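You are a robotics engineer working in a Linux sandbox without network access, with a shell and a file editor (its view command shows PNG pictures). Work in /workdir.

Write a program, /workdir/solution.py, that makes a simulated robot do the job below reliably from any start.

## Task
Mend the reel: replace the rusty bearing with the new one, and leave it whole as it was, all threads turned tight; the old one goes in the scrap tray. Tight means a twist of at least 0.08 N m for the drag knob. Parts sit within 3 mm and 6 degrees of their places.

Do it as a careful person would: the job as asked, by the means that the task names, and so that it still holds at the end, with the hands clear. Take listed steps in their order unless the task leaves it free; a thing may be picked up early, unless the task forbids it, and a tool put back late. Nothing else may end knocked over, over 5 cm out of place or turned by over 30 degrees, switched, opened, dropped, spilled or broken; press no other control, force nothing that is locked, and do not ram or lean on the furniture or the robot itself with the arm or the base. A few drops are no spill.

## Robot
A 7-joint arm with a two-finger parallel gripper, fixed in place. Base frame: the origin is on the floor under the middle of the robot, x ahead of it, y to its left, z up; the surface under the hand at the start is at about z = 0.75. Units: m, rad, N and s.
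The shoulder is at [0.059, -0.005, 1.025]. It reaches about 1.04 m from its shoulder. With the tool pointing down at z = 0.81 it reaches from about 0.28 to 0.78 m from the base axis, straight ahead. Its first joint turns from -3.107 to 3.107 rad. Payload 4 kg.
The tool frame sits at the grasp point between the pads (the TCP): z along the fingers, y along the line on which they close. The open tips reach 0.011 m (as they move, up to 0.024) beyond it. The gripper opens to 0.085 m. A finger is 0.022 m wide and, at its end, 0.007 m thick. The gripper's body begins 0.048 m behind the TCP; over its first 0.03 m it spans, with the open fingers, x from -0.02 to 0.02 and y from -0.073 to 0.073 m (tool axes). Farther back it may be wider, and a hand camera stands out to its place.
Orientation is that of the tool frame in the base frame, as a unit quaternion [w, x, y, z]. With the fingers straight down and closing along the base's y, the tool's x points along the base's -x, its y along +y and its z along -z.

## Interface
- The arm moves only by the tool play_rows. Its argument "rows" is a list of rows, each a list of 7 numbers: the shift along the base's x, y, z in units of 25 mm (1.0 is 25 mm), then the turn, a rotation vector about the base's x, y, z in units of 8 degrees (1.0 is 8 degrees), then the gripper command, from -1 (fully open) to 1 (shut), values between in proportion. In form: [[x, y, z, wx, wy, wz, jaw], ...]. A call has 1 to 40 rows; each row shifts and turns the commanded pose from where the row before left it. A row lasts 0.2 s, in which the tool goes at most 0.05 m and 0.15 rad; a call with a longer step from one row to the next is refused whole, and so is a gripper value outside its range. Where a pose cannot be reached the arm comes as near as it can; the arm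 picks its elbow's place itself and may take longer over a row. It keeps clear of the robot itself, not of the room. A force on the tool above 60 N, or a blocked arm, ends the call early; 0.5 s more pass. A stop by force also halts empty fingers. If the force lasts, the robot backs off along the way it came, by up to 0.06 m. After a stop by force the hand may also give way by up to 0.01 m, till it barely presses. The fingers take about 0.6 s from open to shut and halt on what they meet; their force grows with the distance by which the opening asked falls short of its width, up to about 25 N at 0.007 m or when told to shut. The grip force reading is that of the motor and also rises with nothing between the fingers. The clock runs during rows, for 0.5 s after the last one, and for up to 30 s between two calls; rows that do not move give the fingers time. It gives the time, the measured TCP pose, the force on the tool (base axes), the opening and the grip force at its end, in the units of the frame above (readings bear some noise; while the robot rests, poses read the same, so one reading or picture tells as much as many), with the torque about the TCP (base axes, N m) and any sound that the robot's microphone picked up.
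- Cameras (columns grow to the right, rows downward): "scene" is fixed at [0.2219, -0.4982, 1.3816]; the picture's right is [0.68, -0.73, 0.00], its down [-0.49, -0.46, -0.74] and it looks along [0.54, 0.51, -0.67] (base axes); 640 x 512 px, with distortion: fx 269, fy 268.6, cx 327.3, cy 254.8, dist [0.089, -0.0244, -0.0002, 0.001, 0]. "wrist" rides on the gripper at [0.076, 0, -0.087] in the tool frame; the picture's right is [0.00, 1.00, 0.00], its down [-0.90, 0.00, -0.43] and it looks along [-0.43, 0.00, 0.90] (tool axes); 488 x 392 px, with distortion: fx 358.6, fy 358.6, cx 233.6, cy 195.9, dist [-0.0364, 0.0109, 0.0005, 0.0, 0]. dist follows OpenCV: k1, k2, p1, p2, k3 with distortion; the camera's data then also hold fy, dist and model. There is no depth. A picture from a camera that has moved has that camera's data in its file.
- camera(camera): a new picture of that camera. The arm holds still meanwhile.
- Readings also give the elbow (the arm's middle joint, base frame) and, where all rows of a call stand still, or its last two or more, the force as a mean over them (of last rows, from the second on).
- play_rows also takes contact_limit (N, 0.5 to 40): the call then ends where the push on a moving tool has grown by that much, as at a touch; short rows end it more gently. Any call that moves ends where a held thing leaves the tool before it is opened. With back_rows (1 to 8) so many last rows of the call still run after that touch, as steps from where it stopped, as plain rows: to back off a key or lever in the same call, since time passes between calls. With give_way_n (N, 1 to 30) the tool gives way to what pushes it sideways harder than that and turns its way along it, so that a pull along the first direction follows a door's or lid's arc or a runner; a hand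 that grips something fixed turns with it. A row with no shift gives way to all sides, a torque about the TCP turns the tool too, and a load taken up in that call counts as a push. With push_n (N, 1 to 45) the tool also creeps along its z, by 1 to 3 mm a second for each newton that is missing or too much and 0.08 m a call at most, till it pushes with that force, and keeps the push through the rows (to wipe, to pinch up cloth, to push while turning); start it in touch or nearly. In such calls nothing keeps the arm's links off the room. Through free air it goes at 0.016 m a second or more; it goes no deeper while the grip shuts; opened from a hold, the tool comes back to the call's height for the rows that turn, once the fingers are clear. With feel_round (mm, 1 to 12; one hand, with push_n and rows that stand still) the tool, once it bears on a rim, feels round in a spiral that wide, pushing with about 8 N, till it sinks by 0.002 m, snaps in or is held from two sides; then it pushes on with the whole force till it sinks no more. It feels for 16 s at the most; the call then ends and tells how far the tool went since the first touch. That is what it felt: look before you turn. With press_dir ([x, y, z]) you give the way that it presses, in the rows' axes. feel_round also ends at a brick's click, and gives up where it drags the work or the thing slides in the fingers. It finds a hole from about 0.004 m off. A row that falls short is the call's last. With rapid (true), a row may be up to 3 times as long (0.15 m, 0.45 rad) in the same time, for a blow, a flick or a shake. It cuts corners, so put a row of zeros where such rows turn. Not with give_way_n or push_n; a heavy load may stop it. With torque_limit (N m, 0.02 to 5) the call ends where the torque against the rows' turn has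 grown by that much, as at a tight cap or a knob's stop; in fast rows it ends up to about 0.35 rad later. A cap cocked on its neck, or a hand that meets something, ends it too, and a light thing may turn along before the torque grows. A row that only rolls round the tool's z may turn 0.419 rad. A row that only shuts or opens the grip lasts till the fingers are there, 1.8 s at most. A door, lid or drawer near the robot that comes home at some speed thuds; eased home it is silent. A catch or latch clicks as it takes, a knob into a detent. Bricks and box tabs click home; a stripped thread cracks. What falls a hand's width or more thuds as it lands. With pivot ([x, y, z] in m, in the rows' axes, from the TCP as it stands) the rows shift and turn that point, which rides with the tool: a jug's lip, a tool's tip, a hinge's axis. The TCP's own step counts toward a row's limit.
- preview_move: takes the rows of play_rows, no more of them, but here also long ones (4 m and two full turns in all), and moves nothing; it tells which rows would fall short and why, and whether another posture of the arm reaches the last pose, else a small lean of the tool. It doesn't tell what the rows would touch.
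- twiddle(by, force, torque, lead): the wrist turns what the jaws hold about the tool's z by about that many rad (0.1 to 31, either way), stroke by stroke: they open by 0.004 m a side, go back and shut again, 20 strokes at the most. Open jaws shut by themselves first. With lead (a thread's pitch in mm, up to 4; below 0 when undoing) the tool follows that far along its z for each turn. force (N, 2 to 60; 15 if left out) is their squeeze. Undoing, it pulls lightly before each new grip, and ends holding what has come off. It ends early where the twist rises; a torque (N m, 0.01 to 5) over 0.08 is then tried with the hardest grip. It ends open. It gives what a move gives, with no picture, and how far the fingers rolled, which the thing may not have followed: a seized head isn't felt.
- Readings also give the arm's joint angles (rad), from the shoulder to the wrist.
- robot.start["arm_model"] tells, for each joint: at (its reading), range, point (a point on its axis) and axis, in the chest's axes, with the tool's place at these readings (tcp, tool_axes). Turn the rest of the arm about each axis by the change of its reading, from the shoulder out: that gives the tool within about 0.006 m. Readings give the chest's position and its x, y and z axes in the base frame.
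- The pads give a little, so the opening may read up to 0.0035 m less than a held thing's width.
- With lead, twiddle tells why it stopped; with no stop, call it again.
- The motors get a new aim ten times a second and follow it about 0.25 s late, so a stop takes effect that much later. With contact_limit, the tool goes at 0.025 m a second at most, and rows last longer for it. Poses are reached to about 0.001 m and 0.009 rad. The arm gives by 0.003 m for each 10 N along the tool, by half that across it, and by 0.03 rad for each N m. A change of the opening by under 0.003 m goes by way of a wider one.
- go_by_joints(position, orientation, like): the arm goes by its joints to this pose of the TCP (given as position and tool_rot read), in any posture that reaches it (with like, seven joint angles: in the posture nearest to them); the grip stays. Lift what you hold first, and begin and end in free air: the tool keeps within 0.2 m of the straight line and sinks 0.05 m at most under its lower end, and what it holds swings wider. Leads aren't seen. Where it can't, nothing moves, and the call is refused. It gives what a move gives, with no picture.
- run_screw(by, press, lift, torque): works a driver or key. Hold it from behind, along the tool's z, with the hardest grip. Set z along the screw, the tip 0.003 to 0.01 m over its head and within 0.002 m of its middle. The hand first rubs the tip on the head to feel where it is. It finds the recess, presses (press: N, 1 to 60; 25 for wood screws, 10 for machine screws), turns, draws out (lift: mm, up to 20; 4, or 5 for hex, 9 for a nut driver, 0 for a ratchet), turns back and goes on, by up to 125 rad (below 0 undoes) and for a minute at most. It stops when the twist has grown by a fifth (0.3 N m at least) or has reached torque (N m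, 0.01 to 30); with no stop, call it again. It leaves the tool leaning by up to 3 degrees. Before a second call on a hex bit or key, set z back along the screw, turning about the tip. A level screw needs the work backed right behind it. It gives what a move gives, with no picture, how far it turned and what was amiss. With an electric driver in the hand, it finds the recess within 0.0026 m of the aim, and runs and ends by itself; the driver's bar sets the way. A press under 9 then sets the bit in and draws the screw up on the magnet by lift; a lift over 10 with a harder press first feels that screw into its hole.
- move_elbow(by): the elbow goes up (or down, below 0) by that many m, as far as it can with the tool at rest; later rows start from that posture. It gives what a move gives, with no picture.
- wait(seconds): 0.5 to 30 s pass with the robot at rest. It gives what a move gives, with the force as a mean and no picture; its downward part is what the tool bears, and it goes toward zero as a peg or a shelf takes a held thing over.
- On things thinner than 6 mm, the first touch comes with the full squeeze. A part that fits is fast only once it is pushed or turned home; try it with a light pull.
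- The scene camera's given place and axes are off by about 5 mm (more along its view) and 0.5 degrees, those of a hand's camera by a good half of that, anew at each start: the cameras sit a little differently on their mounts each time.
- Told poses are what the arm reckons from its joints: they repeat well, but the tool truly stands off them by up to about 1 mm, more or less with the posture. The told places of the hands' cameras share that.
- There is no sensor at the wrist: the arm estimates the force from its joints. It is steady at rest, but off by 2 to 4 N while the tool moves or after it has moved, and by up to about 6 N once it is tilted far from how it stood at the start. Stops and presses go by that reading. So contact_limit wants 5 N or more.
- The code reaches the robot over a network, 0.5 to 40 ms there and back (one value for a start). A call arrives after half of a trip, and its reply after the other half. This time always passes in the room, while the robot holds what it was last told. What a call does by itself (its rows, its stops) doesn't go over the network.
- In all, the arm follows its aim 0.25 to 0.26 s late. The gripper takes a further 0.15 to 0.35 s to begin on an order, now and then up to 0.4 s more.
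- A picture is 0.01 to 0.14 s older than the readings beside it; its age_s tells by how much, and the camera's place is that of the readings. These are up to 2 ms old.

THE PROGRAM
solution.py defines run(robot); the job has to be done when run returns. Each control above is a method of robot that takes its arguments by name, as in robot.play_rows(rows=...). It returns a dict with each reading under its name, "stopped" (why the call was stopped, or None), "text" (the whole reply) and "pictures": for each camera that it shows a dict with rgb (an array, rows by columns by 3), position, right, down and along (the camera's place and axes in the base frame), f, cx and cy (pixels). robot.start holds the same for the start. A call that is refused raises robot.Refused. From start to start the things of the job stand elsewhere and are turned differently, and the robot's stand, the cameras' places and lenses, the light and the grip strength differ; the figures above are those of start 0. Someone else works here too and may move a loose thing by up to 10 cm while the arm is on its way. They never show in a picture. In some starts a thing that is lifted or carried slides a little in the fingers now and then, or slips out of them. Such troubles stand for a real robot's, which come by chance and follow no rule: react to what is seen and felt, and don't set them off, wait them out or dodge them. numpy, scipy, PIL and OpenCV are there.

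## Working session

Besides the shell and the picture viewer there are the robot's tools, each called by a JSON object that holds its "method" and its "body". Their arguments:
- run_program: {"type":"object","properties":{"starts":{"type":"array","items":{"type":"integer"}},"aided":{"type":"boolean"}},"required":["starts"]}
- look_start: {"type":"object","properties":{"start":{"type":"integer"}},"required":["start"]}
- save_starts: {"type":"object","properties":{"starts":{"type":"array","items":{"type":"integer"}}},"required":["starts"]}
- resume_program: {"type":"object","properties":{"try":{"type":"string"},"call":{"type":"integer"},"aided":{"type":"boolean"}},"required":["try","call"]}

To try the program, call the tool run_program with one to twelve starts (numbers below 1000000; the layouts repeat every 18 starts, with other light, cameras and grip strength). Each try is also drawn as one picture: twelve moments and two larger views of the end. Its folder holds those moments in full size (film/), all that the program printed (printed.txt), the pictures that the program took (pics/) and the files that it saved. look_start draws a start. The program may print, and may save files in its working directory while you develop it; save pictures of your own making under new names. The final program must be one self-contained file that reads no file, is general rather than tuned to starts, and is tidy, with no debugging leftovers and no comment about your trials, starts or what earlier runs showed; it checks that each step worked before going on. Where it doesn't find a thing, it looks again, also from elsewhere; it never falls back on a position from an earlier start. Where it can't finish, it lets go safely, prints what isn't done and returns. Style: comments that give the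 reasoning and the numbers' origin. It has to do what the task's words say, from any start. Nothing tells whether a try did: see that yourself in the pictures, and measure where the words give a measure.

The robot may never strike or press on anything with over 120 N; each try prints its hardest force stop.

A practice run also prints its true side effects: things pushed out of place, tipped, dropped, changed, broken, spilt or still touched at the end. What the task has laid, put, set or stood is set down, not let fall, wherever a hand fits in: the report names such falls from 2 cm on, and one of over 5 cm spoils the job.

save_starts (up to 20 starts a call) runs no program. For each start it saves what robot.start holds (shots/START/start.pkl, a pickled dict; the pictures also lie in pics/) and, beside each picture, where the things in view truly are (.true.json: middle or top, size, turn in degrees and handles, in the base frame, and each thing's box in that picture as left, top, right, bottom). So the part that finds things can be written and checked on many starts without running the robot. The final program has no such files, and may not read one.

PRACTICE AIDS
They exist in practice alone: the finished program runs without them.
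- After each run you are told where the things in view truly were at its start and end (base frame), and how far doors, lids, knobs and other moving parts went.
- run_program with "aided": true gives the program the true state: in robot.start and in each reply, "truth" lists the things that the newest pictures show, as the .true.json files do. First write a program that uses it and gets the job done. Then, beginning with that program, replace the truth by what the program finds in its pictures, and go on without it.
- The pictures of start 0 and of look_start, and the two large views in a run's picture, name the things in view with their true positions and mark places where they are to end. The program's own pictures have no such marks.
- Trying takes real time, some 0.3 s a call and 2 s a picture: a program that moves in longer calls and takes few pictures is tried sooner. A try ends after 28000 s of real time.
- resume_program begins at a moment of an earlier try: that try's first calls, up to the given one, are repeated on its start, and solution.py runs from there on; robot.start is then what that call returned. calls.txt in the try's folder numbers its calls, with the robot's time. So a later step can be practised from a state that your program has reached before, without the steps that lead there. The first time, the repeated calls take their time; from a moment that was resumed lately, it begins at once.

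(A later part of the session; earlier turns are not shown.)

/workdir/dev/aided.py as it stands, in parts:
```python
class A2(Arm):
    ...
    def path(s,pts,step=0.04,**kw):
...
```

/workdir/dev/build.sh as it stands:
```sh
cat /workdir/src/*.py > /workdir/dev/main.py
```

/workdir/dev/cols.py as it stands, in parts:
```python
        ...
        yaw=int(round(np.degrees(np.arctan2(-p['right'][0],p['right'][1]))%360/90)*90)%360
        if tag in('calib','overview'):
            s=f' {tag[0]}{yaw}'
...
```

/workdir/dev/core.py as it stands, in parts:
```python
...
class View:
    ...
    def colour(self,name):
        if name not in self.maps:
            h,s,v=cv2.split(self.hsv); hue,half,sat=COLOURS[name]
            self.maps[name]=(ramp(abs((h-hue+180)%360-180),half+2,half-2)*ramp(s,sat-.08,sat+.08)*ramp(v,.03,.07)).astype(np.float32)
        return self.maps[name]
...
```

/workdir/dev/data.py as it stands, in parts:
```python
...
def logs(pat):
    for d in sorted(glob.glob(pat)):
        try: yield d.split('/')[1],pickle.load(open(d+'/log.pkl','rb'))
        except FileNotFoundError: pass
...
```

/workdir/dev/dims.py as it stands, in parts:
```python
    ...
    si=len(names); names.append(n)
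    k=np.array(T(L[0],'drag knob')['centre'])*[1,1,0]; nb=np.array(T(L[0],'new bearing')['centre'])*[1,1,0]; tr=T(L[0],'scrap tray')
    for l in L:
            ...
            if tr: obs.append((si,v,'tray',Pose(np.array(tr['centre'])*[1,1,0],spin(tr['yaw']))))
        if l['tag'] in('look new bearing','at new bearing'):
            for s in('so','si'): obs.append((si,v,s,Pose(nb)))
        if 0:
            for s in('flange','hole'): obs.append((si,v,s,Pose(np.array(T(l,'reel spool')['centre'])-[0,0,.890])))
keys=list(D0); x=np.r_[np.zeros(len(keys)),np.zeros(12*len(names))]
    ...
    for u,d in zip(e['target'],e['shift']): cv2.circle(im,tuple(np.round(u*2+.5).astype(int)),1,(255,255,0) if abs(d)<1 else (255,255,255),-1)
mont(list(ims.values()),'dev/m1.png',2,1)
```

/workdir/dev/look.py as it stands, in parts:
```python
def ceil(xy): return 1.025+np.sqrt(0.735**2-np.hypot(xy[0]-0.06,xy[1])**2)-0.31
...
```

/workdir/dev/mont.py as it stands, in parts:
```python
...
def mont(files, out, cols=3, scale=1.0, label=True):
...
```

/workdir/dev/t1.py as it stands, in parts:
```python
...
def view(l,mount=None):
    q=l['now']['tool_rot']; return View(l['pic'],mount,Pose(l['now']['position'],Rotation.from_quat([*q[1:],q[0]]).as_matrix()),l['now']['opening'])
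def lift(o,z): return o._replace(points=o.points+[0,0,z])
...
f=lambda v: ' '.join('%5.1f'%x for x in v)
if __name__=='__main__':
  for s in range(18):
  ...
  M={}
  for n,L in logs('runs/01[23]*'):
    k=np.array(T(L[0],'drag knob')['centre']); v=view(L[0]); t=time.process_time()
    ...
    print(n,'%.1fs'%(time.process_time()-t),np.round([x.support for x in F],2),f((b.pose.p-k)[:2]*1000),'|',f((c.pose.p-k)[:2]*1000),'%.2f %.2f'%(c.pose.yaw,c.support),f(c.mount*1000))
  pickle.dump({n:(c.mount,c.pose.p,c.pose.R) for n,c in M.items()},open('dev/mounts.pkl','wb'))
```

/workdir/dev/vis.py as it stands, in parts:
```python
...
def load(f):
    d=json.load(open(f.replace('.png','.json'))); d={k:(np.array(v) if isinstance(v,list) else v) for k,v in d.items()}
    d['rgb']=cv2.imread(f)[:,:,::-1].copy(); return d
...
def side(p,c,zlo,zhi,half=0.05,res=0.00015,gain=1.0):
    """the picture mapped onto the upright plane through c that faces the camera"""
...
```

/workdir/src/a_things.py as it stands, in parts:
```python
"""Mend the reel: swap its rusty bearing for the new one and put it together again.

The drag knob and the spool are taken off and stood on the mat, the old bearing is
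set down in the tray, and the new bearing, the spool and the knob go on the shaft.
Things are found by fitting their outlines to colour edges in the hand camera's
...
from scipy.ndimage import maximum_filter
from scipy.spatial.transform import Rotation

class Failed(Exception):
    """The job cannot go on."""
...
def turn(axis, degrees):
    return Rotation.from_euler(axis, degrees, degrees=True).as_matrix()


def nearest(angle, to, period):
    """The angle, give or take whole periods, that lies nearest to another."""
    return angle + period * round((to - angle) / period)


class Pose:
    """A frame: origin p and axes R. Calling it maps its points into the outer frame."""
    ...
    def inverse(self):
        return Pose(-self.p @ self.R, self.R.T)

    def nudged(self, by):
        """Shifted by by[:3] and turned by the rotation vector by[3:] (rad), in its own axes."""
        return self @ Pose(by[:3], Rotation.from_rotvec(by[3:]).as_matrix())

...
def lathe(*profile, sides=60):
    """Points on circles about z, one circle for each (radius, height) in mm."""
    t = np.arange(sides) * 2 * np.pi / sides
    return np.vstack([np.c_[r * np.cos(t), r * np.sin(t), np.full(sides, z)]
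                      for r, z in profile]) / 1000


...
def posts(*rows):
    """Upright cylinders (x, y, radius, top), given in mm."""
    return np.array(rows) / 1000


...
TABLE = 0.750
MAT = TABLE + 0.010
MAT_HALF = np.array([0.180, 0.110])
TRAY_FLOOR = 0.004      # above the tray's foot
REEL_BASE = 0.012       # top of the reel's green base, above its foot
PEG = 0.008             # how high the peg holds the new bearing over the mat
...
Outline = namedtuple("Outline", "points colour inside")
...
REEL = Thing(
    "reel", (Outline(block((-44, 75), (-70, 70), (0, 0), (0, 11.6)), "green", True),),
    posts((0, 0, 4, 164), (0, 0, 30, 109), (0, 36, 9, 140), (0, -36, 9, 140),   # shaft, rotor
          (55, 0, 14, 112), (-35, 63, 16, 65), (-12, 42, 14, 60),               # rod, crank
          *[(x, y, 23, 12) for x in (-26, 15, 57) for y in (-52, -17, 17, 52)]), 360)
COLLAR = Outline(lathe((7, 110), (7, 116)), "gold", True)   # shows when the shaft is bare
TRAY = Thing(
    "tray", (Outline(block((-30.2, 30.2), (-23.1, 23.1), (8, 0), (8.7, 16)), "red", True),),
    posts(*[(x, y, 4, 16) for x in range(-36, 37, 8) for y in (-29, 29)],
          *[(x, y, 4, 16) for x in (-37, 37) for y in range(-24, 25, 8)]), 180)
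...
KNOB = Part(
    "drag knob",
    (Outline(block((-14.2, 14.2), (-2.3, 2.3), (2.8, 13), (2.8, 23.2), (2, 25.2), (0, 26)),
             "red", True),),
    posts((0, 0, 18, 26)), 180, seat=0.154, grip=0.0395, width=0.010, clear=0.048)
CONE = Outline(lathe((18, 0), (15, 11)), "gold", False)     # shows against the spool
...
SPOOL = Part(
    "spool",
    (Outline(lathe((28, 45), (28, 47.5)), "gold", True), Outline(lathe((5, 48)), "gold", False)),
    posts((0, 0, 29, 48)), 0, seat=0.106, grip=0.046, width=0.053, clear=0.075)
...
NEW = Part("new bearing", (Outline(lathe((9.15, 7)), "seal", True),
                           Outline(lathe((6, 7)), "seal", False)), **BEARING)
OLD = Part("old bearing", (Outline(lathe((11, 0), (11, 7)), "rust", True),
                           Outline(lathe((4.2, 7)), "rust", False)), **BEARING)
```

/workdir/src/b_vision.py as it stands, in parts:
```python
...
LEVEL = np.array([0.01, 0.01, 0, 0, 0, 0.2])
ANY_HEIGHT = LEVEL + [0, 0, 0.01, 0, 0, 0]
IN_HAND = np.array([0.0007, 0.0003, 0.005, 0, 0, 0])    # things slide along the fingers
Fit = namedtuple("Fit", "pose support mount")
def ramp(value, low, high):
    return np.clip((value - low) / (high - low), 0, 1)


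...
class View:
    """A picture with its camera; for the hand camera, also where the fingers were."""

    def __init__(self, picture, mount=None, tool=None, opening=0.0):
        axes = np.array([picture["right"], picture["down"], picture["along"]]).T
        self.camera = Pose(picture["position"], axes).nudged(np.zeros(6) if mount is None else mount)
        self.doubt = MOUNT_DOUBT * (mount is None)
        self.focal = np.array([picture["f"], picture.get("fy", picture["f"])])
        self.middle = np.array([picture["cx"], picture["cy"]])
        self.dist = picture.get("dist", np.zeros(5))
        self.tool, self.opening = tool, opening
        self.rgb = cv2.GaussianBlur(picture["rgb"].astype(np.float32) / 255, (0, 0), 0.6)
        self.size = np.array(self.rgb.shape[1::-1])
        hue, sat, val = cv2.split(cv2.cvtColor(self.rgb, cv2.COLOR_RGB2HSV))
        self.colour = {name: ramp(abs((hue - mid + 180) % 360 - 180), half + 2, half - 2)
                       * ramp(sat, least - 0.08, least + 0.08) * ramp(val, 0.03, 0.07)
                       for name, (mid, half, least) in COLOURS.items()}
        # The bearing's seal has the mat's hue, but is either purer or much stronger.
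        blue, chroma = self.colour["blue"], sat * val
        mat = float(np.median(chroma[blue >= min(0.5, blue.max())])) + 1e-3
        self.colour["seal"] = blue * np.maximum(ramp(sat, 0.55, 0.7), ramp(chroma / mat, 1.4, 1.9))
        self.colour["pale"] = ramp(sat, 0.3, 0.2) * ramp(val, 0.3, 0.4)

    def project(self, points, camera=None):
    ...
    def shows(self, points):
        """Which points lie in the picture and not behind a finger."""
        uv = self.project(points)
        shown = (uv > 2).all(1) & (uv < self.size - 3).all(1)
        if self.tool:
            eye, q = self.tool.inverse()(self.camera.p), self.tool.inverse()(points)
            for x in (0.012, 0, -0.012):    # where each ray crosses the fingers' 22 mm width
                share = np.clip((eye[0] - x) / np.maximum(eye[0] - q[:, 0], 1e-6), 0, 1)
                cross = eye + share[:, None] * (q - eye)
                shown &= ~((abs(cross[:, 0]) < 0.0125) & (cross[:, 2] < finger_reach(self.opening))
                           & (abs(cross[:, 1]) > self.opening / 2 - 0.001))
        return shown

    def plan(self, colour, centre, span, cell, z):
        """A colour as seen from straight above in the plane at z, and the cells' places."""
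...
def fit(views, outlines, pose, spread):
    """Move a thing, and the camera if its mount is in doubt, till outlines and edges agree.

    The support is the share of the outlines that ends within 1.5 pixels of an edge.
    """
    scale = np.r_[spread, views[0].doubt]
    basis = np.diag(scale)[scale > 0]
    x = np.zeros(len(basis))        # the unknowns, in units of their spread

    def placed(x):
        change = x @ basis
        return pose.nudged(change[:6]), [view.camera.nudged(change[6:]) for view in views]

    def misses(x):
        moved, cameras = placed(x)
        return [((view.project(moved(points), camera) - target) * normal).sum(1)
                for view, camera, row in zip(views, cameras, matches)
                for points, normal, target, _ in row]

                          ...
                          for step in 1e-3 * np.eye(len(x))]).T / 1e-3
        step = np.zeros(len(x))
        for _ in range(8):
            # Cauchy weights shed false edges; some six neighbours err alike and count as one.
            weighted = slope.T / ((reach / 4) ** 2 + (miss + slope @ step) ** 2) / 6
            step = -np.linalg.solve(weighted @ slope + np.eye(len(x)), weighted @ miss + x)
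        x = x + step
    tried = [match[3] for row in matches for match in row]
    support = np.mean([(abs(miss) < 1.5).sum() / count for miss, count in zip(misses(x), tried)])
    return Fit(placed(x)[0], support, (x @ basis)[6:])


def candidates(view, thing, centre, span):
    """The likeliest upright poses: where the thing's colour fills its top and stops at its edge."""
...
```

```bash
cd /workdir; python3 - <<'EOF'
s=open('src/b_vision.py').read()
s=s.replace("def __init__(self, picture, mount=None, tool=None, opening=0.0):","def __init__(self, picture, mount=None, hand=None, opening=0.0):")
s=s.replace("self.tool, self.opening = tool, opening","self.hand, self.opening = hand, opening")
s=s.replace("""        if self.tool:
            eye, q = self.tool.inverse()(self.camera.p), self.tool.inverse()(points)
            for x in (0.012, 0, -0.012):    # where each ray crosses the fingers' 22 mm width
                share = np.clip((eye[0] - x) / np.maximum(eye[0] - q[:, 0], 1e-6), 0, 1)
                cross = eye + share[:, None] * (q - eye)
                shown &= ~((abs(cross[:, 0]) < 0.0125) & (cross[:, 2] < finger_reach(self.opening))
""","""        if self.hand:
            eye, q = self.hand.inverse()(self.camera.p), self.hand.inverse()(points)
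            for x in (-0.012, 0, 0.012):    # where each ray crosses the fingers' 22 mm width
                share = np.clip((x - eye[0]) / np.maximum(q[:, 0] - eye[0], 1e-6), 0, 1)
                cross = eye + share[:, None] * (q - eye)
                shown &= ~((abs(cross[:, 0]) < 0.0125) & (cross[:, 2] > -finger_reach(self.opening))
""")
s=s.replace("""    support = np.mean([(abs(miss) < 1.5).sum() / count for miss, count in zip(misses(x), tried)])
    return Fit(placed(x)[0], support, (x @ basis)[6:])""","""    support = [(abs(miss) < 1.5).sum() / count for miss, count in zip(misses(x), tried)]
    return Fit(placed(x)[0], np.reshape(support, (len(views), -1)).mean(0), (x @ basis)[6:])""")
s=s.replace("The support is the share of the outlines that ends within 1.5 pixels of an edge.","The support is the share of each outline that ends within 1.5 pixels of an edge.")
open('src/b_vision.py','w').write(s)
s=open('src/a_things.py').read()
s=s.replace("""COLLAR = Outline(lathe((7, 110), (7, 116)), "gold", True)   # shows when the shaft is bare\n""","")
s=s.replace("from scipy.spatial.transform","from scipy.spatial.distance import cdist\nfrom scipy.spatial.transform")
open('src/a_things.py','w').write(s)
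EOF
cat > src/c_hand.py <<'EOF'

# ---------------------------------------------------------------- the arm

# The hand frame is the tool frame turned over: z up the fingers, the camera toward -x.
OVER = np.diag([-1.0, 1.0, -1.0])
SHOULDER = np.array([0.059, -0.005, 1.025])
WIDE = 0.085
MARGIN = 0.014          # kept between the hand and all else while travelling


def finger_reach(opening):
    """How far the tips stand past the TCP; they swing forward as they close."""
    return np.interp(opening, (0.025, 0.055, WIDE), (0.0245, 0.0195, 0.011))


def hand_points(opening):
    """Points on the underside of the hand, in the hand frame."""
    half = opening / 2
    slabs = [(-0.011, 0.011, half, half + 0.011, -finger_reach(opening)),   # finger tips
             (-0.012, 0.012, half, half + 0.020, 0.0),                      # finger links
             (-0.014, 0.014, half, half + 0.034, 0.02),
             (-0.020, 0.020, 0, 0.073, 0.04),                               # knuckles
             (-0.097, 0.057, 0, 0.035, 0.08)]                               # camera and palm
    return np.array([(x, side * y, z) for x0, x1, y0, y1, z in slabs for side in (-1, 1)
                     for x in np.linspace(x0, x1, int((x1 - x0) / 0.015) + 2)
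                     for y in np.linspace(y0, y1, int((y1 - y0) / 0.015) + 2)])


def bearing_of(xy):
    """The direction from the shoulder to a place."""
    return np.degrees(np.arctan2(xy[1] - SHOULDER[1], xy[0] - SHOULDER[0]))


def ceiling(xy):
    """The highest TCP with the fingers down, 10 mm short of a straight arm.

    Of the arm's reach, 0.735 m lie between shoulder and wrist, and 0.31 m hang below that.
    """
    out = np.linalg.norm(xy - SHOULDER[:2], axis=-1)
    return SHOULDER[2] + np.sqrt(np.maximum(0.735 ** 2 - out ** 2, 0)) - 0.31 - 0.01


def middle_yaw(xy):
    """The yaw at which the last joint is in the middle of its range."""
    return bearing_of(xy) + 172


def yaws_at(xy, yaw, period):
    """The yaws, whole periods off the given one, that leave the last joint 20 degrees to spare."""
    middle = middle_yaw(xy)
    return [y for y in nearest(yaw, middle, period) + period * np.arange(-12, 13) if abs(y - middle) <= 155]


class Arm:
    """Turns wanted poses into rows, and so has to keep track of the commanded pose."""

    def __init__(self, robot):
        self.robot = robot
        self.opening = WIDE
        self.adopt(robot.start)

    @property
    def hand(self):
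        """The measured hand frame."""
        w, x, y, z = self.reading["tool_rot"]
        return Pose(self.reading["position"], Rotation.from_quat([x, y, z, w]).as_matrix() @ OVER)

    def adopt(self, reading):
        """After a stop, rows go on from where the tool is."""
        self.reading = reading
        self.aim = self.hand
        R = self.aim.R
        wound = middle_yaw(self.aim.p) + np.degrees(reading["joint angles"][6])
        self.yaw = nearest(np.degrees(np.arctan2(-R[0, 1], R[1, 1])), wound, 360)
        self.pitch = np.degrees(np.arctan2(-R[2, 0], R[2, 2]))

    def swing_to(self, xy, z, yaw):
        """Go by the joints into the plain elbow-up posture that all later rows rely on."""
        x, y, k, w = Rotation.from_matrix(turn("z", yaw) @ OVER).as_quat().tolist()
        like = [-np.radians(bearing_of(xy)), 0.5, 0, 1.2, 0, 1.4, np.radians(yaw - middle_yaw(xy))]
        self.adopt(self.robot.go_by_joints(position=[float(v) for v in (*xy, z)],
                                           orientation=[w, x, y, k], like=[float(q) for q in like]))

    def go(self, *legs, **guards):
        """Play legs one after another, and tell whether all of them ran to their end.

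        A leg is a dict of what changes (xy, z, yaw, pitch, opening), and may limit the
        step (m) or the swing (degrees) of its rows.
        """
        rows = []
        state = np.r_[self.aim.p, self.yaw, self.pitch]
        for leg in ({}, *legs):     # the first row takes out the lean left by a stop
            goal = np.r_[leg.get("xy", state[:2]), leg.get("z", state[2]),
                         leg.get("yaw", state[3]), leg.get("pitch", state[4])]
            self.opening = leg.get("opening", self.opening)
            change = goal - state
            rolls_only = not change[[0, 1, 2, 4]].any() and goal[4] == 0
            count = max(np.linalg.norm(change[:3]) / leg.get("step", 0.04),
                        np.linalg.norm(change[3:]) / leg.get("swing", 22.5 if rolls_only else 8))
            for pose in np.linspace(state, goal, max(1, int(np.ceil(count - 1e-6))) + 1)[1:]:
                aim = Pose(pose[:3], turn("ZY", pose[3:]))
                twist = Rotation.from_matrix(aim.R @ self.aim.R.T).as_rotvec(degrees=True)
                row = np.r_[(aim.p - self.aim.p) / 0.025, twist / 8, 1 - 2 * self.opening / WIDE]
                rows.append(row.round(7).tolist())
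                self.aim = aim
            state = goal
        self.yaw, self.pitch = state[3:]
        for first in range(0, len(rows), 40):
            self.reading = self.robot.play_rows(rows=rows[first:first + 40], **guards)
            if self.reading["stopped"] or any(word in self.reading["text"]
                                              for word in ("stopped", "out of reach")):
                self.adopt(self.reading)
                return False
        return True

    def trim(self):
        """In free air, learn how the commanded pose has drifted from its record.

        Poses scatter by half a millimetre from move to move, so only a third is believed.
        """
        off = self.aim.inverse() @ self.hand
        self.aim = self.aim.nudged(np.r_[off.p, Rotation.from_matrix(off.R).as_rotvec()] / 3)

    def lower(self, z, force=6):
        """Go down to z, slower for the last 12 mm; tell whether nothing was touched."""
        near = min(self.aim.p[2], z + 0.012)
        return self.go(dict(z=near, step=0.005), dict(z=z, step=0.0025), contact_limit=force)

    def rest(self, seconds):
        self.reading = self.robot.wait(seconds=seconds)

EOF
cat > src/d_bench.py <<'EOF'

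# ---------------------------------------------------------------- the bench

def lifted(outline, z):
    return outline._replace(points=outline.points + [0, 0, z])


def within(frame, xy, half):
    """Whether a place lies in the rectangle of these half sizes about a frame."""
    return bool((abs(frame.inverse()(np.r_[xy[:2], frame.p[2]])[:2]) < half).all())


class Bench:
    """What is known of where things are; looks for them and moves the hand among them."""

    def __init__(self, robot):
        self.robot = robot
        self.arm = Arm(robot)
        self.mount = None               # the hand camera's offset, once calibrated
        self.mat = None
        self.tall = np.zeros((0, 4))    # posts around whatever stands up beside the mat
        self.at = {}                    # loose things, in the base frame
        self.on_shaft = {part: Pose([0, 0, part.seat]) for part in (OLD, SPOOL, KNOB)}
        self.held, self.in_hand = None, None

    def where(self, thing):
        return self.at[REEL] @ self.on_shaft[thing] if thing in self.on_shaft else self.at[thing]

    # ---- keeping clear

    def obstacles(self, without=None):
        found = [self.tall]
        for thing in {*self.at, *self.on_shaft} - {without}:
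            pose, (x, y, radius, height) = self.where(thing), thing.bulk.T
            middle = pose(np.c_[x, y, height / 2])
            sin, cos = np.sin(np.radians(pose.tilt)), abs(pose.R[2, 2])
            found.append(np.c_[middle[:, :2], radius + sin * height / 4,
                               middle[:, 2] + cos * height / 2 + sin * radius])
        return np.vstack(found)

    def body(self, opening):
        """Points under the hand and under what it holds, in the hand frame."""
        if not self.held:
            return hand_points(opening)
        radius, height = self.held.bulk[0, 2:] * 1000
        part = lathe((radius, 0), (radius / 2, 0), (radius, height), sides=12)
        return np.vstack([hand_points(max(opening, self.held.width)), self.in_hand(part)])

    @staticmethod
    def room(points, obstacles):
        """The least gap, sideways or upward, between points and posts."""
        sideways = cdist(points[:, :2], obstacles[:, :2]) - obstacles[:, 2]
        return np.maximum(sideways, points[:, 2:] - obstacles[:, 3]).min()

    @staticmethod
    def floor(body, obstacles, xy, yaw):
        """The lowest TCP height at which the body passes over the posts and the mat."""
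        points = Pose([*xy, 0], turn("z", yaw))(body)
        over = cdist(points[:, :2], obstacles[:, :2]) - obstacles[:, 2] < MARGIN
        return (np.where(over, obstacles[:, 3], MAT) - points[:, 2:]).max() + MARGIN

    def travel(self, xy, yaw, z, opening=None):
        """Rise, pass over all that stands in the way, and sink toward z as far as is free.

        Far out the arm cannot rise over everything, so the hand may have to turn before
        or after it crosses, or over the reel.
        """
        arm = self.arm
        opening = arm.opening if opening is None else opening
        body, obstacles = self.body(max(opening, arm.opening)), self.obstacles()
        here, there, hub = np.r_[arm.aim.p[:2], arm.yaw], np.r_[xy, yaw], self.at[REEL].p[:2]
        plans = []
        for via in ([], [(*here[:2], yaw)], [(*xy, here[2])], [(*hub, here[2]), (*hub, yaw)]):
            stops = np.array([here, *via, there])
            way = np.vstack([here] + [np.linspace(a, b, 2 + int(max(abs(b - a) / [0.025, 0.025, 7.5])))[1:]
                                      for a, b in zip(stops, stops[1:])])
            need = np.array([self.floor(body, obstacles, p[:2], p[2]) for p in way])
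            level = max(z, need.max())
            height = np.linspace(max(level, arm.aim.p[2]), level, len(way))
            height = np.minimum(height, ceiling(way[:, :2]))
            plans.append((min((height - need).min(), 0), way, height, max(z, need[-1])))
        short, way, height, end = max(plans, key=lambda plan: plan[0])
        if short < -MARGIN:
            raise Failed("there is no free way to the next place")
        legs = [dict(xy=p[:2], yaw=p[2], z=h, pitch=0, opening=opening) for p, h in zip(way, height)]
        arrived = arm.go(dict(z=height[0]), *legs[1:], dict(z=min(end, height[-1])))
        self.check_held()
        if not arrived:
            raise Failed("the arm was stopped on its way")
        arm.trim()

    # ---- the part in the hand

    def check_held(self):
        if self.held and self.arm.reading["opening"] < self.held.width - 0.006:
            raise Slipped

    def feel(self, view):
        """See where the part sits in the fingers now."""
        pose = view.hand @ self.in_hand
        fits = [fit([view], self.held.outlines, Pose(pose.p - view.hand.R[:, 2] * slide, pose.R), IN_HAND)
                for slide in (0, 0.005, 0.01)]
        best = max(fits, key=lambda result: round(result.support.mean(), 1))
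        if best.support.mean() > 0.3:
            self.in_hand = view.hand.inverse() @ best.pose

    # ---- finding things

    def look(self):
        picture = self.robot.camera(camera="wrist")["pictures"]["wrist"]
        return View(picture, self.mount, self.arm.hand, self.arm.reading["opening"])

    def outlines(self, thing):
        """A thing's outlines; the reel's include what shows of the parts on it."""
        if thing is not REEL:
            return thing.outlines
        shown = [part for part in (SPOOL, NEW, OLD) if part in self.on_shaft][:1]
        extra = [lifted(part.outlines[0], part.seat) for part in shown]
        if KNOB in self.on_shaft:
            extra.append(lifted(CONE, self.on_shaft[KNOB].p[2]))
        return (*REEL.outlines, *extra)

    def ground(self, thing, xy):
        """The height of what a thing at this place stands on."""
        if isinstance(thing, Part):
            if TRAY in self.at and within(self.at[TRAY], xy, (0.034, 0.026)):
                return self.at[TRAY].p[2] + TRAY_FLOOR
            if within(self.at[REEL] @ Pose([0.0155, 0, 0]), xy, (0.0595, 0.07)):
                return self.at[REEL].p[2] + REEL_BASE
        return MAT if self.mat is None or within(self.mat, xy, MAT_HALF) else TABLE

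    def find(self, view, thing):
        """Look for a thing in a picture, first where it was; note its pose and tell if it is there."""
        outlines = self.outlines(thing)
        least = 0.3 if thing is REEL else 0.5       # the reel hides half of its own base
        fits = []
        if thing in self.at:
            fits = [fit([view], outlines, self.at[thing], ANY_HEIGHT)]
        if not fits or fits[0].support[0] < least + 0.15:
            depth = view.camera.p[2] - MAT
            centre = view.camera(np.array([0, 0, depth / view.camera.R[2, 2]]) * -1)
            starts = candidates(view, thing, centre, depth)
            if isinstance(thing, Part):
                starts.append(self.at[REEL] @ Pose([0, 0, thing.seat]))
            fits += [fit([view], outlines, start, ANY_HEIGHT) for start in starts]
        fits = [result for result in fits if result.support[0] > least]
        if not fits:
            return False
        pose = max(fits, key=lambda result: result.support.sum()).pose
        # Size alone gives the height to a millimetre or two; what it stands on gives it better.
        levels = [self.ground(thing, pose.p)] + [MAT + PEG] * (thing is NEW)
        level = min(levels, key=lambda z: abs(z - pose.p[2]))
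        if abs(level - pose.p[2]) < 0.005 or not isinstance(thing, Part):
            pose = fit([view], outlines, Pose([*pose.p[:2], level], pose.R), LEVEL).pose
        self.at[thing] = pose
        return True

    def overlook(self, xy):
        """TCP place, yaw and height from which the camera takes in all of the mat around xy."""
        away = bearing_of(xy)
        spot = xy - 0.1 * turn("z", away)[:2, 0]
        return spot, away + 30, min(1.1, ceiling(spot))

    def views(self):
        """Pictures of the bench from ever farther around the reel, taken as they are asked for."""
        centre = self.at[REEL].p[:2]
        self.travel(*self.overlook(centre))
        yield self.look()
        for radius in (0.1, 0.24):
            for angle in range(0, 360, 60):
                xy = centre + radius * turn("z", bearing_of(centre) + angle)[:2, 0]
                yaw = min(yaws_at(xy, self.work_yaw(), 90), key=lambda y: abs(y - self.work_yaw()))
                top = min(1.05, ceiling(xy))
                if (top > max(0.92, self.floor(self.body(WIDE), self.obstacles(), xy, yaw))
                        and np.linalg.norm(xy) > 0.3):
                    self.travel(xy, yaw, top)
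                    yield self.look()

    def search(self, thing):
        if not any(self.find(view, thing) for view in self.views()):
            raise Failed(f"the {thing.name} is nowhere to be seen")

    def approach(self, thing, plan, opening=None):
        """Go to where plan() says and look, until the thing is seen where the plan took it to be."""
        for _ in range(6):
            if thing not in self.at:
                self.search(thing)
            before = self.at[thing]
            self.travel(*plan(), opening)
            view = self.look()
            if not self.find(view, thing):
                self.search(thing)
                continue
            change = before.inverse() @ self.at[thing]
            turned = thing.period and change.yaw - nearest(0, change.yaw, thing.period)
            if np.linalg.norm(change.p[:2]) < 0.006 and abs(turned) < 6:
                return view
        raise Failed(f"the {thing.name} cannot be located well enough")

    def work_yaw(self):
        """The fingers close across the rotor's arms; if it can, the camera takes the crank's side."""
        reel = self.at[REEL]
        return (yaws_at(reel.p, reel.yaw + 270, 360) or yaws_at(reel.p, reel.yaw + 90, 360))[0]

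    # ---- getting to know the bench

    def find_reel(self):
        """Try what the fixed camera suggests, then sweep the table with the hand camera."""
        scene = View(self.robot.camera(camera="scene")["pictures"]["scene"])
        hints = [pose.p[:2] for pose in candidates(scene, REEL, (0.4, 0), 0.7)[:1]]
        hints += [SHOULDER[:2] + 0.58 * turn("z", angle)[:2, 0] for angle in (0, -30, -60, 30, 60)]
        for hint in hints:
            spot, yaw, z = self.overlook(hint)
            try:
                self.arm.swing_to(spot, z, yaw)
            except self.robot.Refused:
                continue
            view = self.look()
            if self.find(view, REEL):
                return view
        raise Failed("the reel is nowhere to be seen")

    def calibrate(self):
        """Find the shaft and the hand camera's mount together, from four sides.

        The camera's error turns with the hand while the reel stays, which parts the two.
        """
        for _ in range(3):
            axis = self.at[REEL].p[:2]
            first = middle_yaw(axis) - 135
            self.travel(axis, first, MAT + 0.225)
            views = []
            for yaw in first + np.arange(0, 360, 90):
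                self.arm.go(dict(yaw=yaw))
                views.append(self.look())
            result = fit(views, self.outlines(REEL), self.at[REEL], LEVEL)
            if result.support.min() > 0.4:
                self.at[REEL], self.mount = result.pose, result.mount
                for view in views:
                    view.camera, view.doubt = view.camera.nudged(self.mount), np.zeros(6)
                return views
            self.search(REEL)
        raise Failed("the reel does not look as it should")

    def chart(self, views):
        """Note where the mat lies, and the large pale things beside it: the leaflet stands there."""
        centre, cell = self.at[REEL].p, 0.004

        def patches(colour, z):
            plans = [view.plan(colour, centre, 0.4, cell, z) for view in views]
            mask = (np.max([seen for seen, _ in plans], axis=0) > 0.5).astype(np.uint8)
            count, labels = cv2.connectedComponents(cv2.morphologyEx(mask, cv2.MORPH_OPEN, np.ones((4, 4))))
            return [plans[0][1][labels == k] for k in range(1, count)]

        cells = max(patches("blue", MAT), key=len, default=None)
        if cells is None:
            raise Failed("the mat cannot be seen")
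        middle, (across, along), angle = cv2.minAreaRect(cells.astype(np.float32))
        self.mat = Pose([*middle, MAT], turn("z", angle + 90 * (along > across)))
        pale = [xy for patch in patches("pale", TABLE) if len(patch) * cell ** 2 > 0.004
                for xy in patch if not within(self.mat, xy, MAT_HALF + 0.005)]
        # Posts on a 12 mm grid, as high as the leaflet.
        self.tall = np.array([(*xy, 0.004, TABLE + 0.265) for xy in
                              np.unique(np.round(np.reshape(pale, (-1, 2)) / 0.012), axis=0) * 0.012]).reshape(-1, 4)

    def survey(self):
        overview = self.find_reel()
        views = [overview] + self.calibrate()
        overview.camera, overview.doubt = overview.camera.nudged(self.mount), np.zeros(6)
        self.chart(views)
        for thing in (TRAY, NEW):
            if not any(self.find(view, thing) for view in views):
                self.search(thing)

EOF
cat > dev/t2.py <<'EOF'
import sys,time; sys.path.insert(0,'dev')
from main import *; from data import *; from mont import mont
f=lambda v: ' '.join('%5.1f'%x for x in v)
def hand(l):
    q=l['now']['tool_rot']; return Pose(l['now']['position'],Rotation.from_quat([*q[1:],q[0]]).as_matrix()@OVER)
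def view(l,mount=None): return View(l['pic'],mount,hand(l),l['now']['opening'])
class R: pass
def bench(n,L):
    r=R(); r.start=L[0]['now']; b=Bench(r); m,p,Rr=pickle.load(open('dev/mounts.pkl','rb'))[n]; b.mount=m; b.at[REEL]=Pose(p,Rr); return b
NAMES={NEW:'new bearing',OLD:'rusty bearing',SPOOL:'reel spool',KNOB:'drag knob',TRAY:'scrap tray'}
def true(l,th):
    t=T(l,NAMES[th]); return None if t is None else np.r_[t['centre'][:2],t['centre'][2]-th.bulk[0,3]/2]
if __name__=='__main__':
  ims=[]
  for n,L in logs('runs/01[23]*'):
    b=bench(n,L); V=[view(l,b.mount) for l in L if l['tag'] in('overview','calib')]; t=time.process_time(); b.chart(V); k=b.at[REEL]
    off=k.p-np.r_[T(L[0],'drag knob')['centre'][:2],.76]
    out=f"{n} {time.process_time()-t:.1f}s mat {f((b.mat.p-k.p)[:2]*1000)} {b.mat.yaw:.0f} tall {len(b.tall)} ymax {((b.tall[:,1]-k.p[1])*1000)[b.tall[:,1]<k.p[1]-.1].max():.0f}"
    for th in(TRAY,NEW):
        out+=' | '+th.name
        for v in V:
            b.at.pop(th,None); out+=' %.0f'%(np.linalg.norm(b.at[th].p-true(L[0],th)-off)*1000) if b.find(v,th) else ' -'
    print(out)
    out='    base only:'
    for v in V[1:]: r=fit([v],REEL.outlines,k,LEVEL); out+=' |'+f((r.pose.p-k.p)[:2]*1000)+' %.2f'%r.support[0]
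    out+='  new:'
    for l in L:
        if l['tag'] in('look new bearing','at new bearing'):
            b.at.pop(NEW,None); v=view(l,b.mount); ok=b.find(v,NEW); out+=' |'+f((b.at[NEW].p-true(l,NEW)-off)*1000)+' z%.1f'%((fit([v],NEW.outlines,b.at[NEW],ANY_HEIGHT).pose.p[2]-.768)*1000) if ok else ' | -'
    print(out)
    im=np.zeros((320,320,3),np.uint8); px=lambda p:tuple(np.round((np.array(p[:2])-k.p[:2])*400+160).astype(int)[::-1].tolist())
    for o in b.obstacles(): cv2.circle(im,px(o),max(1,int(o[2]*400)),(255,255,255) if o[3]>1 else (0,255,0),1)
    cv2.polylines(im,[np.array([px(b.mat(np.r_[MAT_HALF*s,0])) for s in((1,1),(1,-1),(-1,-1),(-1,1))])],True,(255,0,0)); cv2.putText(im,n,(3,12),0,.4,(0,255,255)); ims.append(im)
  mont(ims,'dev/m1.png',6,1)
EOF
sh dev/build.sh; python3 dev/t2.py
```

```text
012_start1 0.2s mat  -6.0   4.0 90 tall 217 ymax -194 | tray 1 1 0 0 - | new bearing 8 10 - 8 -
    base only: |  0.5   0.4 0.72 | -0.6   0.3 0.55 |  0.1   0.2 0.66 | -0.6  -0.0 0.58  new: | -0.1   0.1   0.5 z-0.0 |  0.2  -0.0   0.5 z0.0
012_start2 0.2s mat  -6.0   2.0 90 tall 272 ymax -211 | tray 1 1 1 1 - | new bearing 9 8 - 8 10
    base only: |  1.3   0.5 0.72 | -0.3   0.2 0.56 |  0.3   0.3 0.71 |  0.0   0.1 0.62  new: |  0.3  -0.1   0.5 z-0.1 | -0.1   0.1   0.5 z-0.3
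012_start5 0.2s mat  -6.0   4.0 90 tall 229 ymax -205 | tray 0 1 1 0 - | new bearing 8 8 - 8 11
    base only: |  0.5   0.2 0.73 | -0.3   0.1 0.57 |  0.1   0.2 0.72 | -0.3  -0.8 0.63  new: | -
013_start0 0.3s mat  -6.0   4.0 90 tall 265 ymax -210 | tray 1 0 - 0 1 | new bearing 453 10 - 2 -
    base only: |  1.0   0.2 0.68 | -0.4  -1.3 0.62 |  0.1   0.2 0.72 | -0.5   0.1 0.57  new: | -0.0   0.2   0.5 z0.3 | -0.0   0.3   0.5 z-0.1 |  0.8   0.3   0.5 z0.9
013_start11 0.2s mat  -6.0   4.0 90 tall 272 ymax -210 | tray 1 1 2 1 - | new bearing 455 10 1 9 -
    base only: |  0.5   0.4 0.69 | -0.1  -0.3 0.62 | -0.1   0.3 0.73 | -0.3   0.3 0.57  new: |  0.8  -0.9   0.5 z1.8 | -0.0  -0.3   0.5 z0.8 | -0.4   0.2   0.5 z-0.1
013_start12 0.3s mat  -6.1   4.0 91 tall 265 ymax -205 | tray 1 1 - 1 1 | new bearing 433 9 2 8 -
    base only: |  0.4   0.3 0.71 | -0.0  -1.1 0.64 |  0.1   0.3 0.73 |  0.2  -0.0 0.57  new: | -0.5   1.5   0.5 z-0.5 |  0.5  -0.5   0.5 z0.3 | -1.6   1.1   0.5 z-1.1
013_start3 0.2s mat  -6.0   4.0 90 tall 230 ymax -195 | tray 1 1 - 1 1 | new bearing 440 10 11 9 -
    base only: |  1.1   0.6 0.70 | -0.3  -0.3 0.63 | -0.2   0.9 0.72 | -0.3   0.4 0.57  new: | -0.5   0.2   0.5 z-0.0 | -0.4   0.1   0.5 z-0.2 | -0.3  -0.6   0.5 z-0.5
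013_start4 0.2s mat  -8.0   4.0 90 tall 211 ymax -206 | tray 1 1 - 1 1 | new bearing 8 3 11 9 -
    base only: |  0.3   0.4 0.72 | -0.2  -0.6 0.62 | -0.0   0.5 0.68 | -0.6   0.1 0.58  new: | -0.1  -0.0   0.5 z0.4 | -0.1  -0.5   0.5 z0.2 | -0.4   0.0   0.5 z-0.1
013_start6 0.3s mat  -6.0   2.0 90 tall 287 ymax -203 | tray 1 0 - 0 0 | new bearing 9 10 - 8 -
    base only: |  0.8  -0.4 0.72 | -0.1  -0.7 0.62 |  0.0  -0.2 0.68 |  0.2  -0.1 0.56  new: | -0.2   0.2   0.5 z-0.2 | -0.6   0.3   0.5 z-0.2 |  0.1  -1.1   0.5 z0.4
013_start7 0.2s mat  -8.0   4.0 90 tall 216 ymax -198 | tray 1 1 - 1 1 | new bearing 8 10 10 8 -
    base only: |  0.2   0.5 0.70 | -0.3  -1.1 0.64 |  0.1   0.3 0.73 | -0.5   0.0 0.56  new: | -0.0   0.0   0.5 z0.2 |  0.0  -0.4   0.5 z0.3 |  0.0   0.3   0.5 z0.5
013_start9 0.2s mat  -6.0   4.0 90 tall 445 ymax -102 | tray 1 0 - 0 0 | new bearing 8 9 - 8 -
    base only: |  1.0   0.3 0.72 | -0.1  -0.9 0.62 |  0.3   0.2 0.74 | -0.2  -0.1 0.57  new: |  0.0   0.4   0.5 z0.7 | -0.1   0.0   0.5 z0.2 | -0.4   0.3   0.5 z-0.0
```

View /workdir/dev/m1.png

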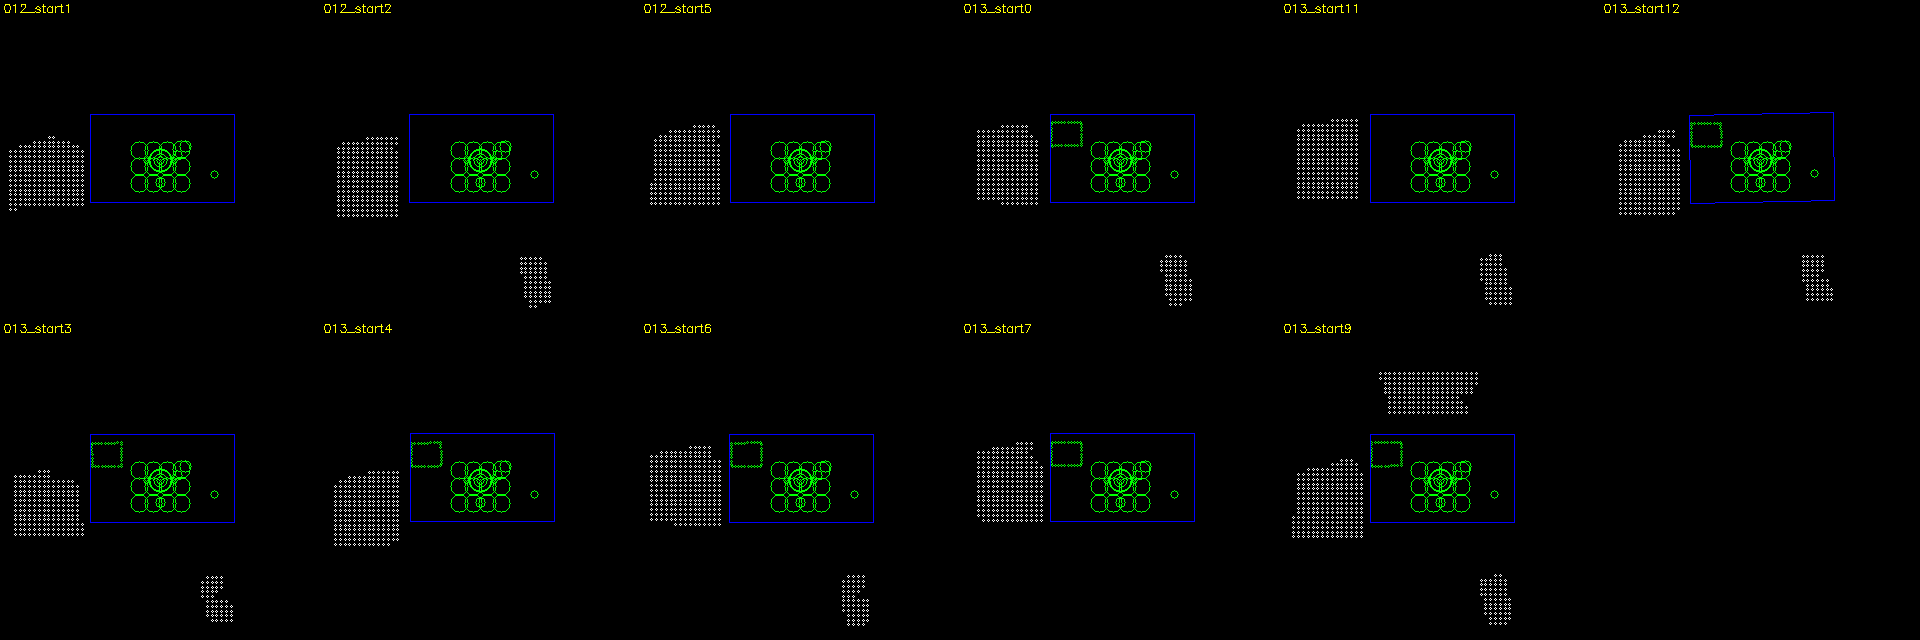

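```bash
cd /workdir; ls src dev
python3 - <<'EOF'
s=open('src/b_vision.py').read()
s=s.replace("""        blue, chroma = self.colour["blue"], sat * val
        mat = float(np.median(chroma[blue >= min(0.5, blue.max())])) + 1e-3
        self.colour["seal"] = blue * np.maximum(ramp(sat, 0.55, 0.7), ramp(chroma / mat, 1.4, 1.9))
        self.colour["pale"] = ramp(sat, 0.3, 0.2) * ramp(val, 0.3, 0.4)
""","""        blue = self.colour["blue"]
        mat = blue >= min(0.5, blue.max())
        stronger, brighter = (v / (float(np.median(v[mat])) + 1e-3) for v in (sat * val, val))
        self.colour["seal"] = blue * np.maximum(ramp(sat, 0.55, 0.7), ramp(stronger, 1.4, 1.9))
        # Paper is as grey as the floor, but brighter.
        self.colour["pale"] = ramp(sat, 0.35, 0.25) * ramp(brighter, 1.1, 1.4)
""")
open('src/b_vision.py','w').write(s)
s=open('src/d_bench.py').read()
s=s.replace("np.ones((4, 4))","np.ones((3, 3))")
open('src/d_bench.py','w').write(s)
EOF
sh dev/build.sh; cat > dev/t3.py <<'EOF'
import sys,time; sys.path.insert(0,'dev')
from t2 import *
for n,L in logs('runs/01[23]*'):
    b=bench(n,L); V=[view(l,b.mount) for l in L if l['tag'] in('overview','calib')]; b.chart(V); k=b.at[REEL]
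    v=V[0]; out=n+' tall %d x %.0f..%.0f'%(len(b.tall),*(np.percentile(b.tall[b.tall[:,1]<k.p[1]-.15,0],[0,100])-k.p[0])*1000)+f' mat {f((b.mat.p-k.p)[:2]*1000)}'
    for s in candidates(v,NEW,k.p,.45):
        r=fit([v],NEW.outlines,s,ANY_HEIGHT); d=np.linalg.norm(r.pose.p-true(L[0],NEW))
        if r.support[0]>.35 or d<.02: out+=' | %.0f %s'%(d*1000,np.round(r.support,2))
    print(out)
EOF
python3 dev/t3.py
```

```text
dev:
aided.py
build.sh
cols.py
common.py
core.py
data.py
dims.pkl
dims.py
look.py
m1.png
m2.png
m3.png
main.py
mont.py
mounts.pkl
t1.py
t2.py
vis.py

src:
a_things.py
b_vision.py
c_hand.py
d_bench.py
012_start1 tall 305 x -82..110 mat -10.0   0.0 | 428 [0.54 0.  ] | 9 [0.67 0.46] | 421 [0.46 0.  ] | 399 [0.56 0.05] | 431 [0.54 0.  ] | 451 [0.35 0.  ]
012_start2 tall 432 x -259..137 mat -10.0  -2.0 | 10 [0.62 0.46] | 461 [0.62 0.08] | 436 [0.54 0.  ] | 427 [0.46 0.  ] | 451 [0.62 0.  ] | 11 [0.58 0.5 ]
012_start5 tall 424 x -85..107 mat -10.0   0.0 | 8 [0.67 0.46] | 424 [0.52 0.  ] | 430 [0.46 0.  ] | 438 [0.42 0.  ] | 404 [0.43 0.27] | 9 [0.67 0.46]
013_start0 tall 265 x -97..95 mat -10.0  -0.0 | 8 [0.67 0.46] | 457 [0.54 0.  ] | 452 [0.46 0.  ] | 423 [0.42 0.  ] | 436 [0.5 0. ] | 432 [0.54 0.  ]
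013_start11 tall 293 x -100..92 mat -10.0  -0.0 | 9 [0.54 0.42] | 398 [0.58 0.  ] | 458 [0.5 0. ] | 423 [0.42 0.  ] | 455 [0.58 0.  ] | 436 [0.5 0. ]
013_start12 tall 281 x -73..119 mat -10.1  -0.0 | 8 [0.5  0.42] | 456 [0.46 0.04] | 429 [0.46 0.  ] | 433 [0.5 0. ] | 426 [0.38 0.  ] | 420 [0.42 0.  ]
013_start3 tall 339 x -58..134 mat -10.0   0.0 | 9 [0.54 0.5 ] | 455 [0.54 0.  ] | 454 [0.5 0. ] | 440 [0.67 0.  ] | 421 [0.5 0. ]
013_start4 tall 380 x -32..160 mat -12.0   0.0 | 8 [0.67 0.42] | 423 [0.5 0. ] | 431 [0.5 0. ] | 434 [0.5 0. ] | 452 [0.53 0.  ] | 9 [0.5  0.46]
013_start6 tall 517 x -275..97 mat -10.0  -2.0 | 9 [0.62 0.54] | 434 [0.5 0. ] | 450 [0.38 0.  ] | 10 [0.67 0.46]
013_start7 tall 364 x -93..99 mat -12.0  -0.0 | 7 [0.67 0.5 ] | 455 [0.54 0.33] | 428 [0.38 0.  ] | 430 [0.42 0.  ]
013_start9 tall 297 x -51..141 mat -10.0  -0.0 | 8 [0.67 0.5 ] | 457 [0.62 0.  ] | 432 [0.5 0. ] | 450 [0.54 0.  ] | 12 [0.67 0.46]
```

```bash
cd /workdir; cat > dev/t3.py <<'EOF'
import sys,time; sys.path.insert(0,'dev')
from t2 import *
ims=[]
for n,L in logs('runs/01[23]*'):
    if n not in('013_start7','012_start2','013_start6'): continue
    b=bench(n,L); v=view(L[0],b.mount)
    ims+=[L[0]['pic']['rgb'][:,:,::-1]]+[cv2.cvtColor((v.colour[c]*255).astype(np.uint8),cv2.COLOR_GRAY2BGR) for c in('seal','pale','rust')]
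mont(ims,'dev/m1.png',4,.8)
EOF
python3 dev/t3.py
```

```text
(no output)
```

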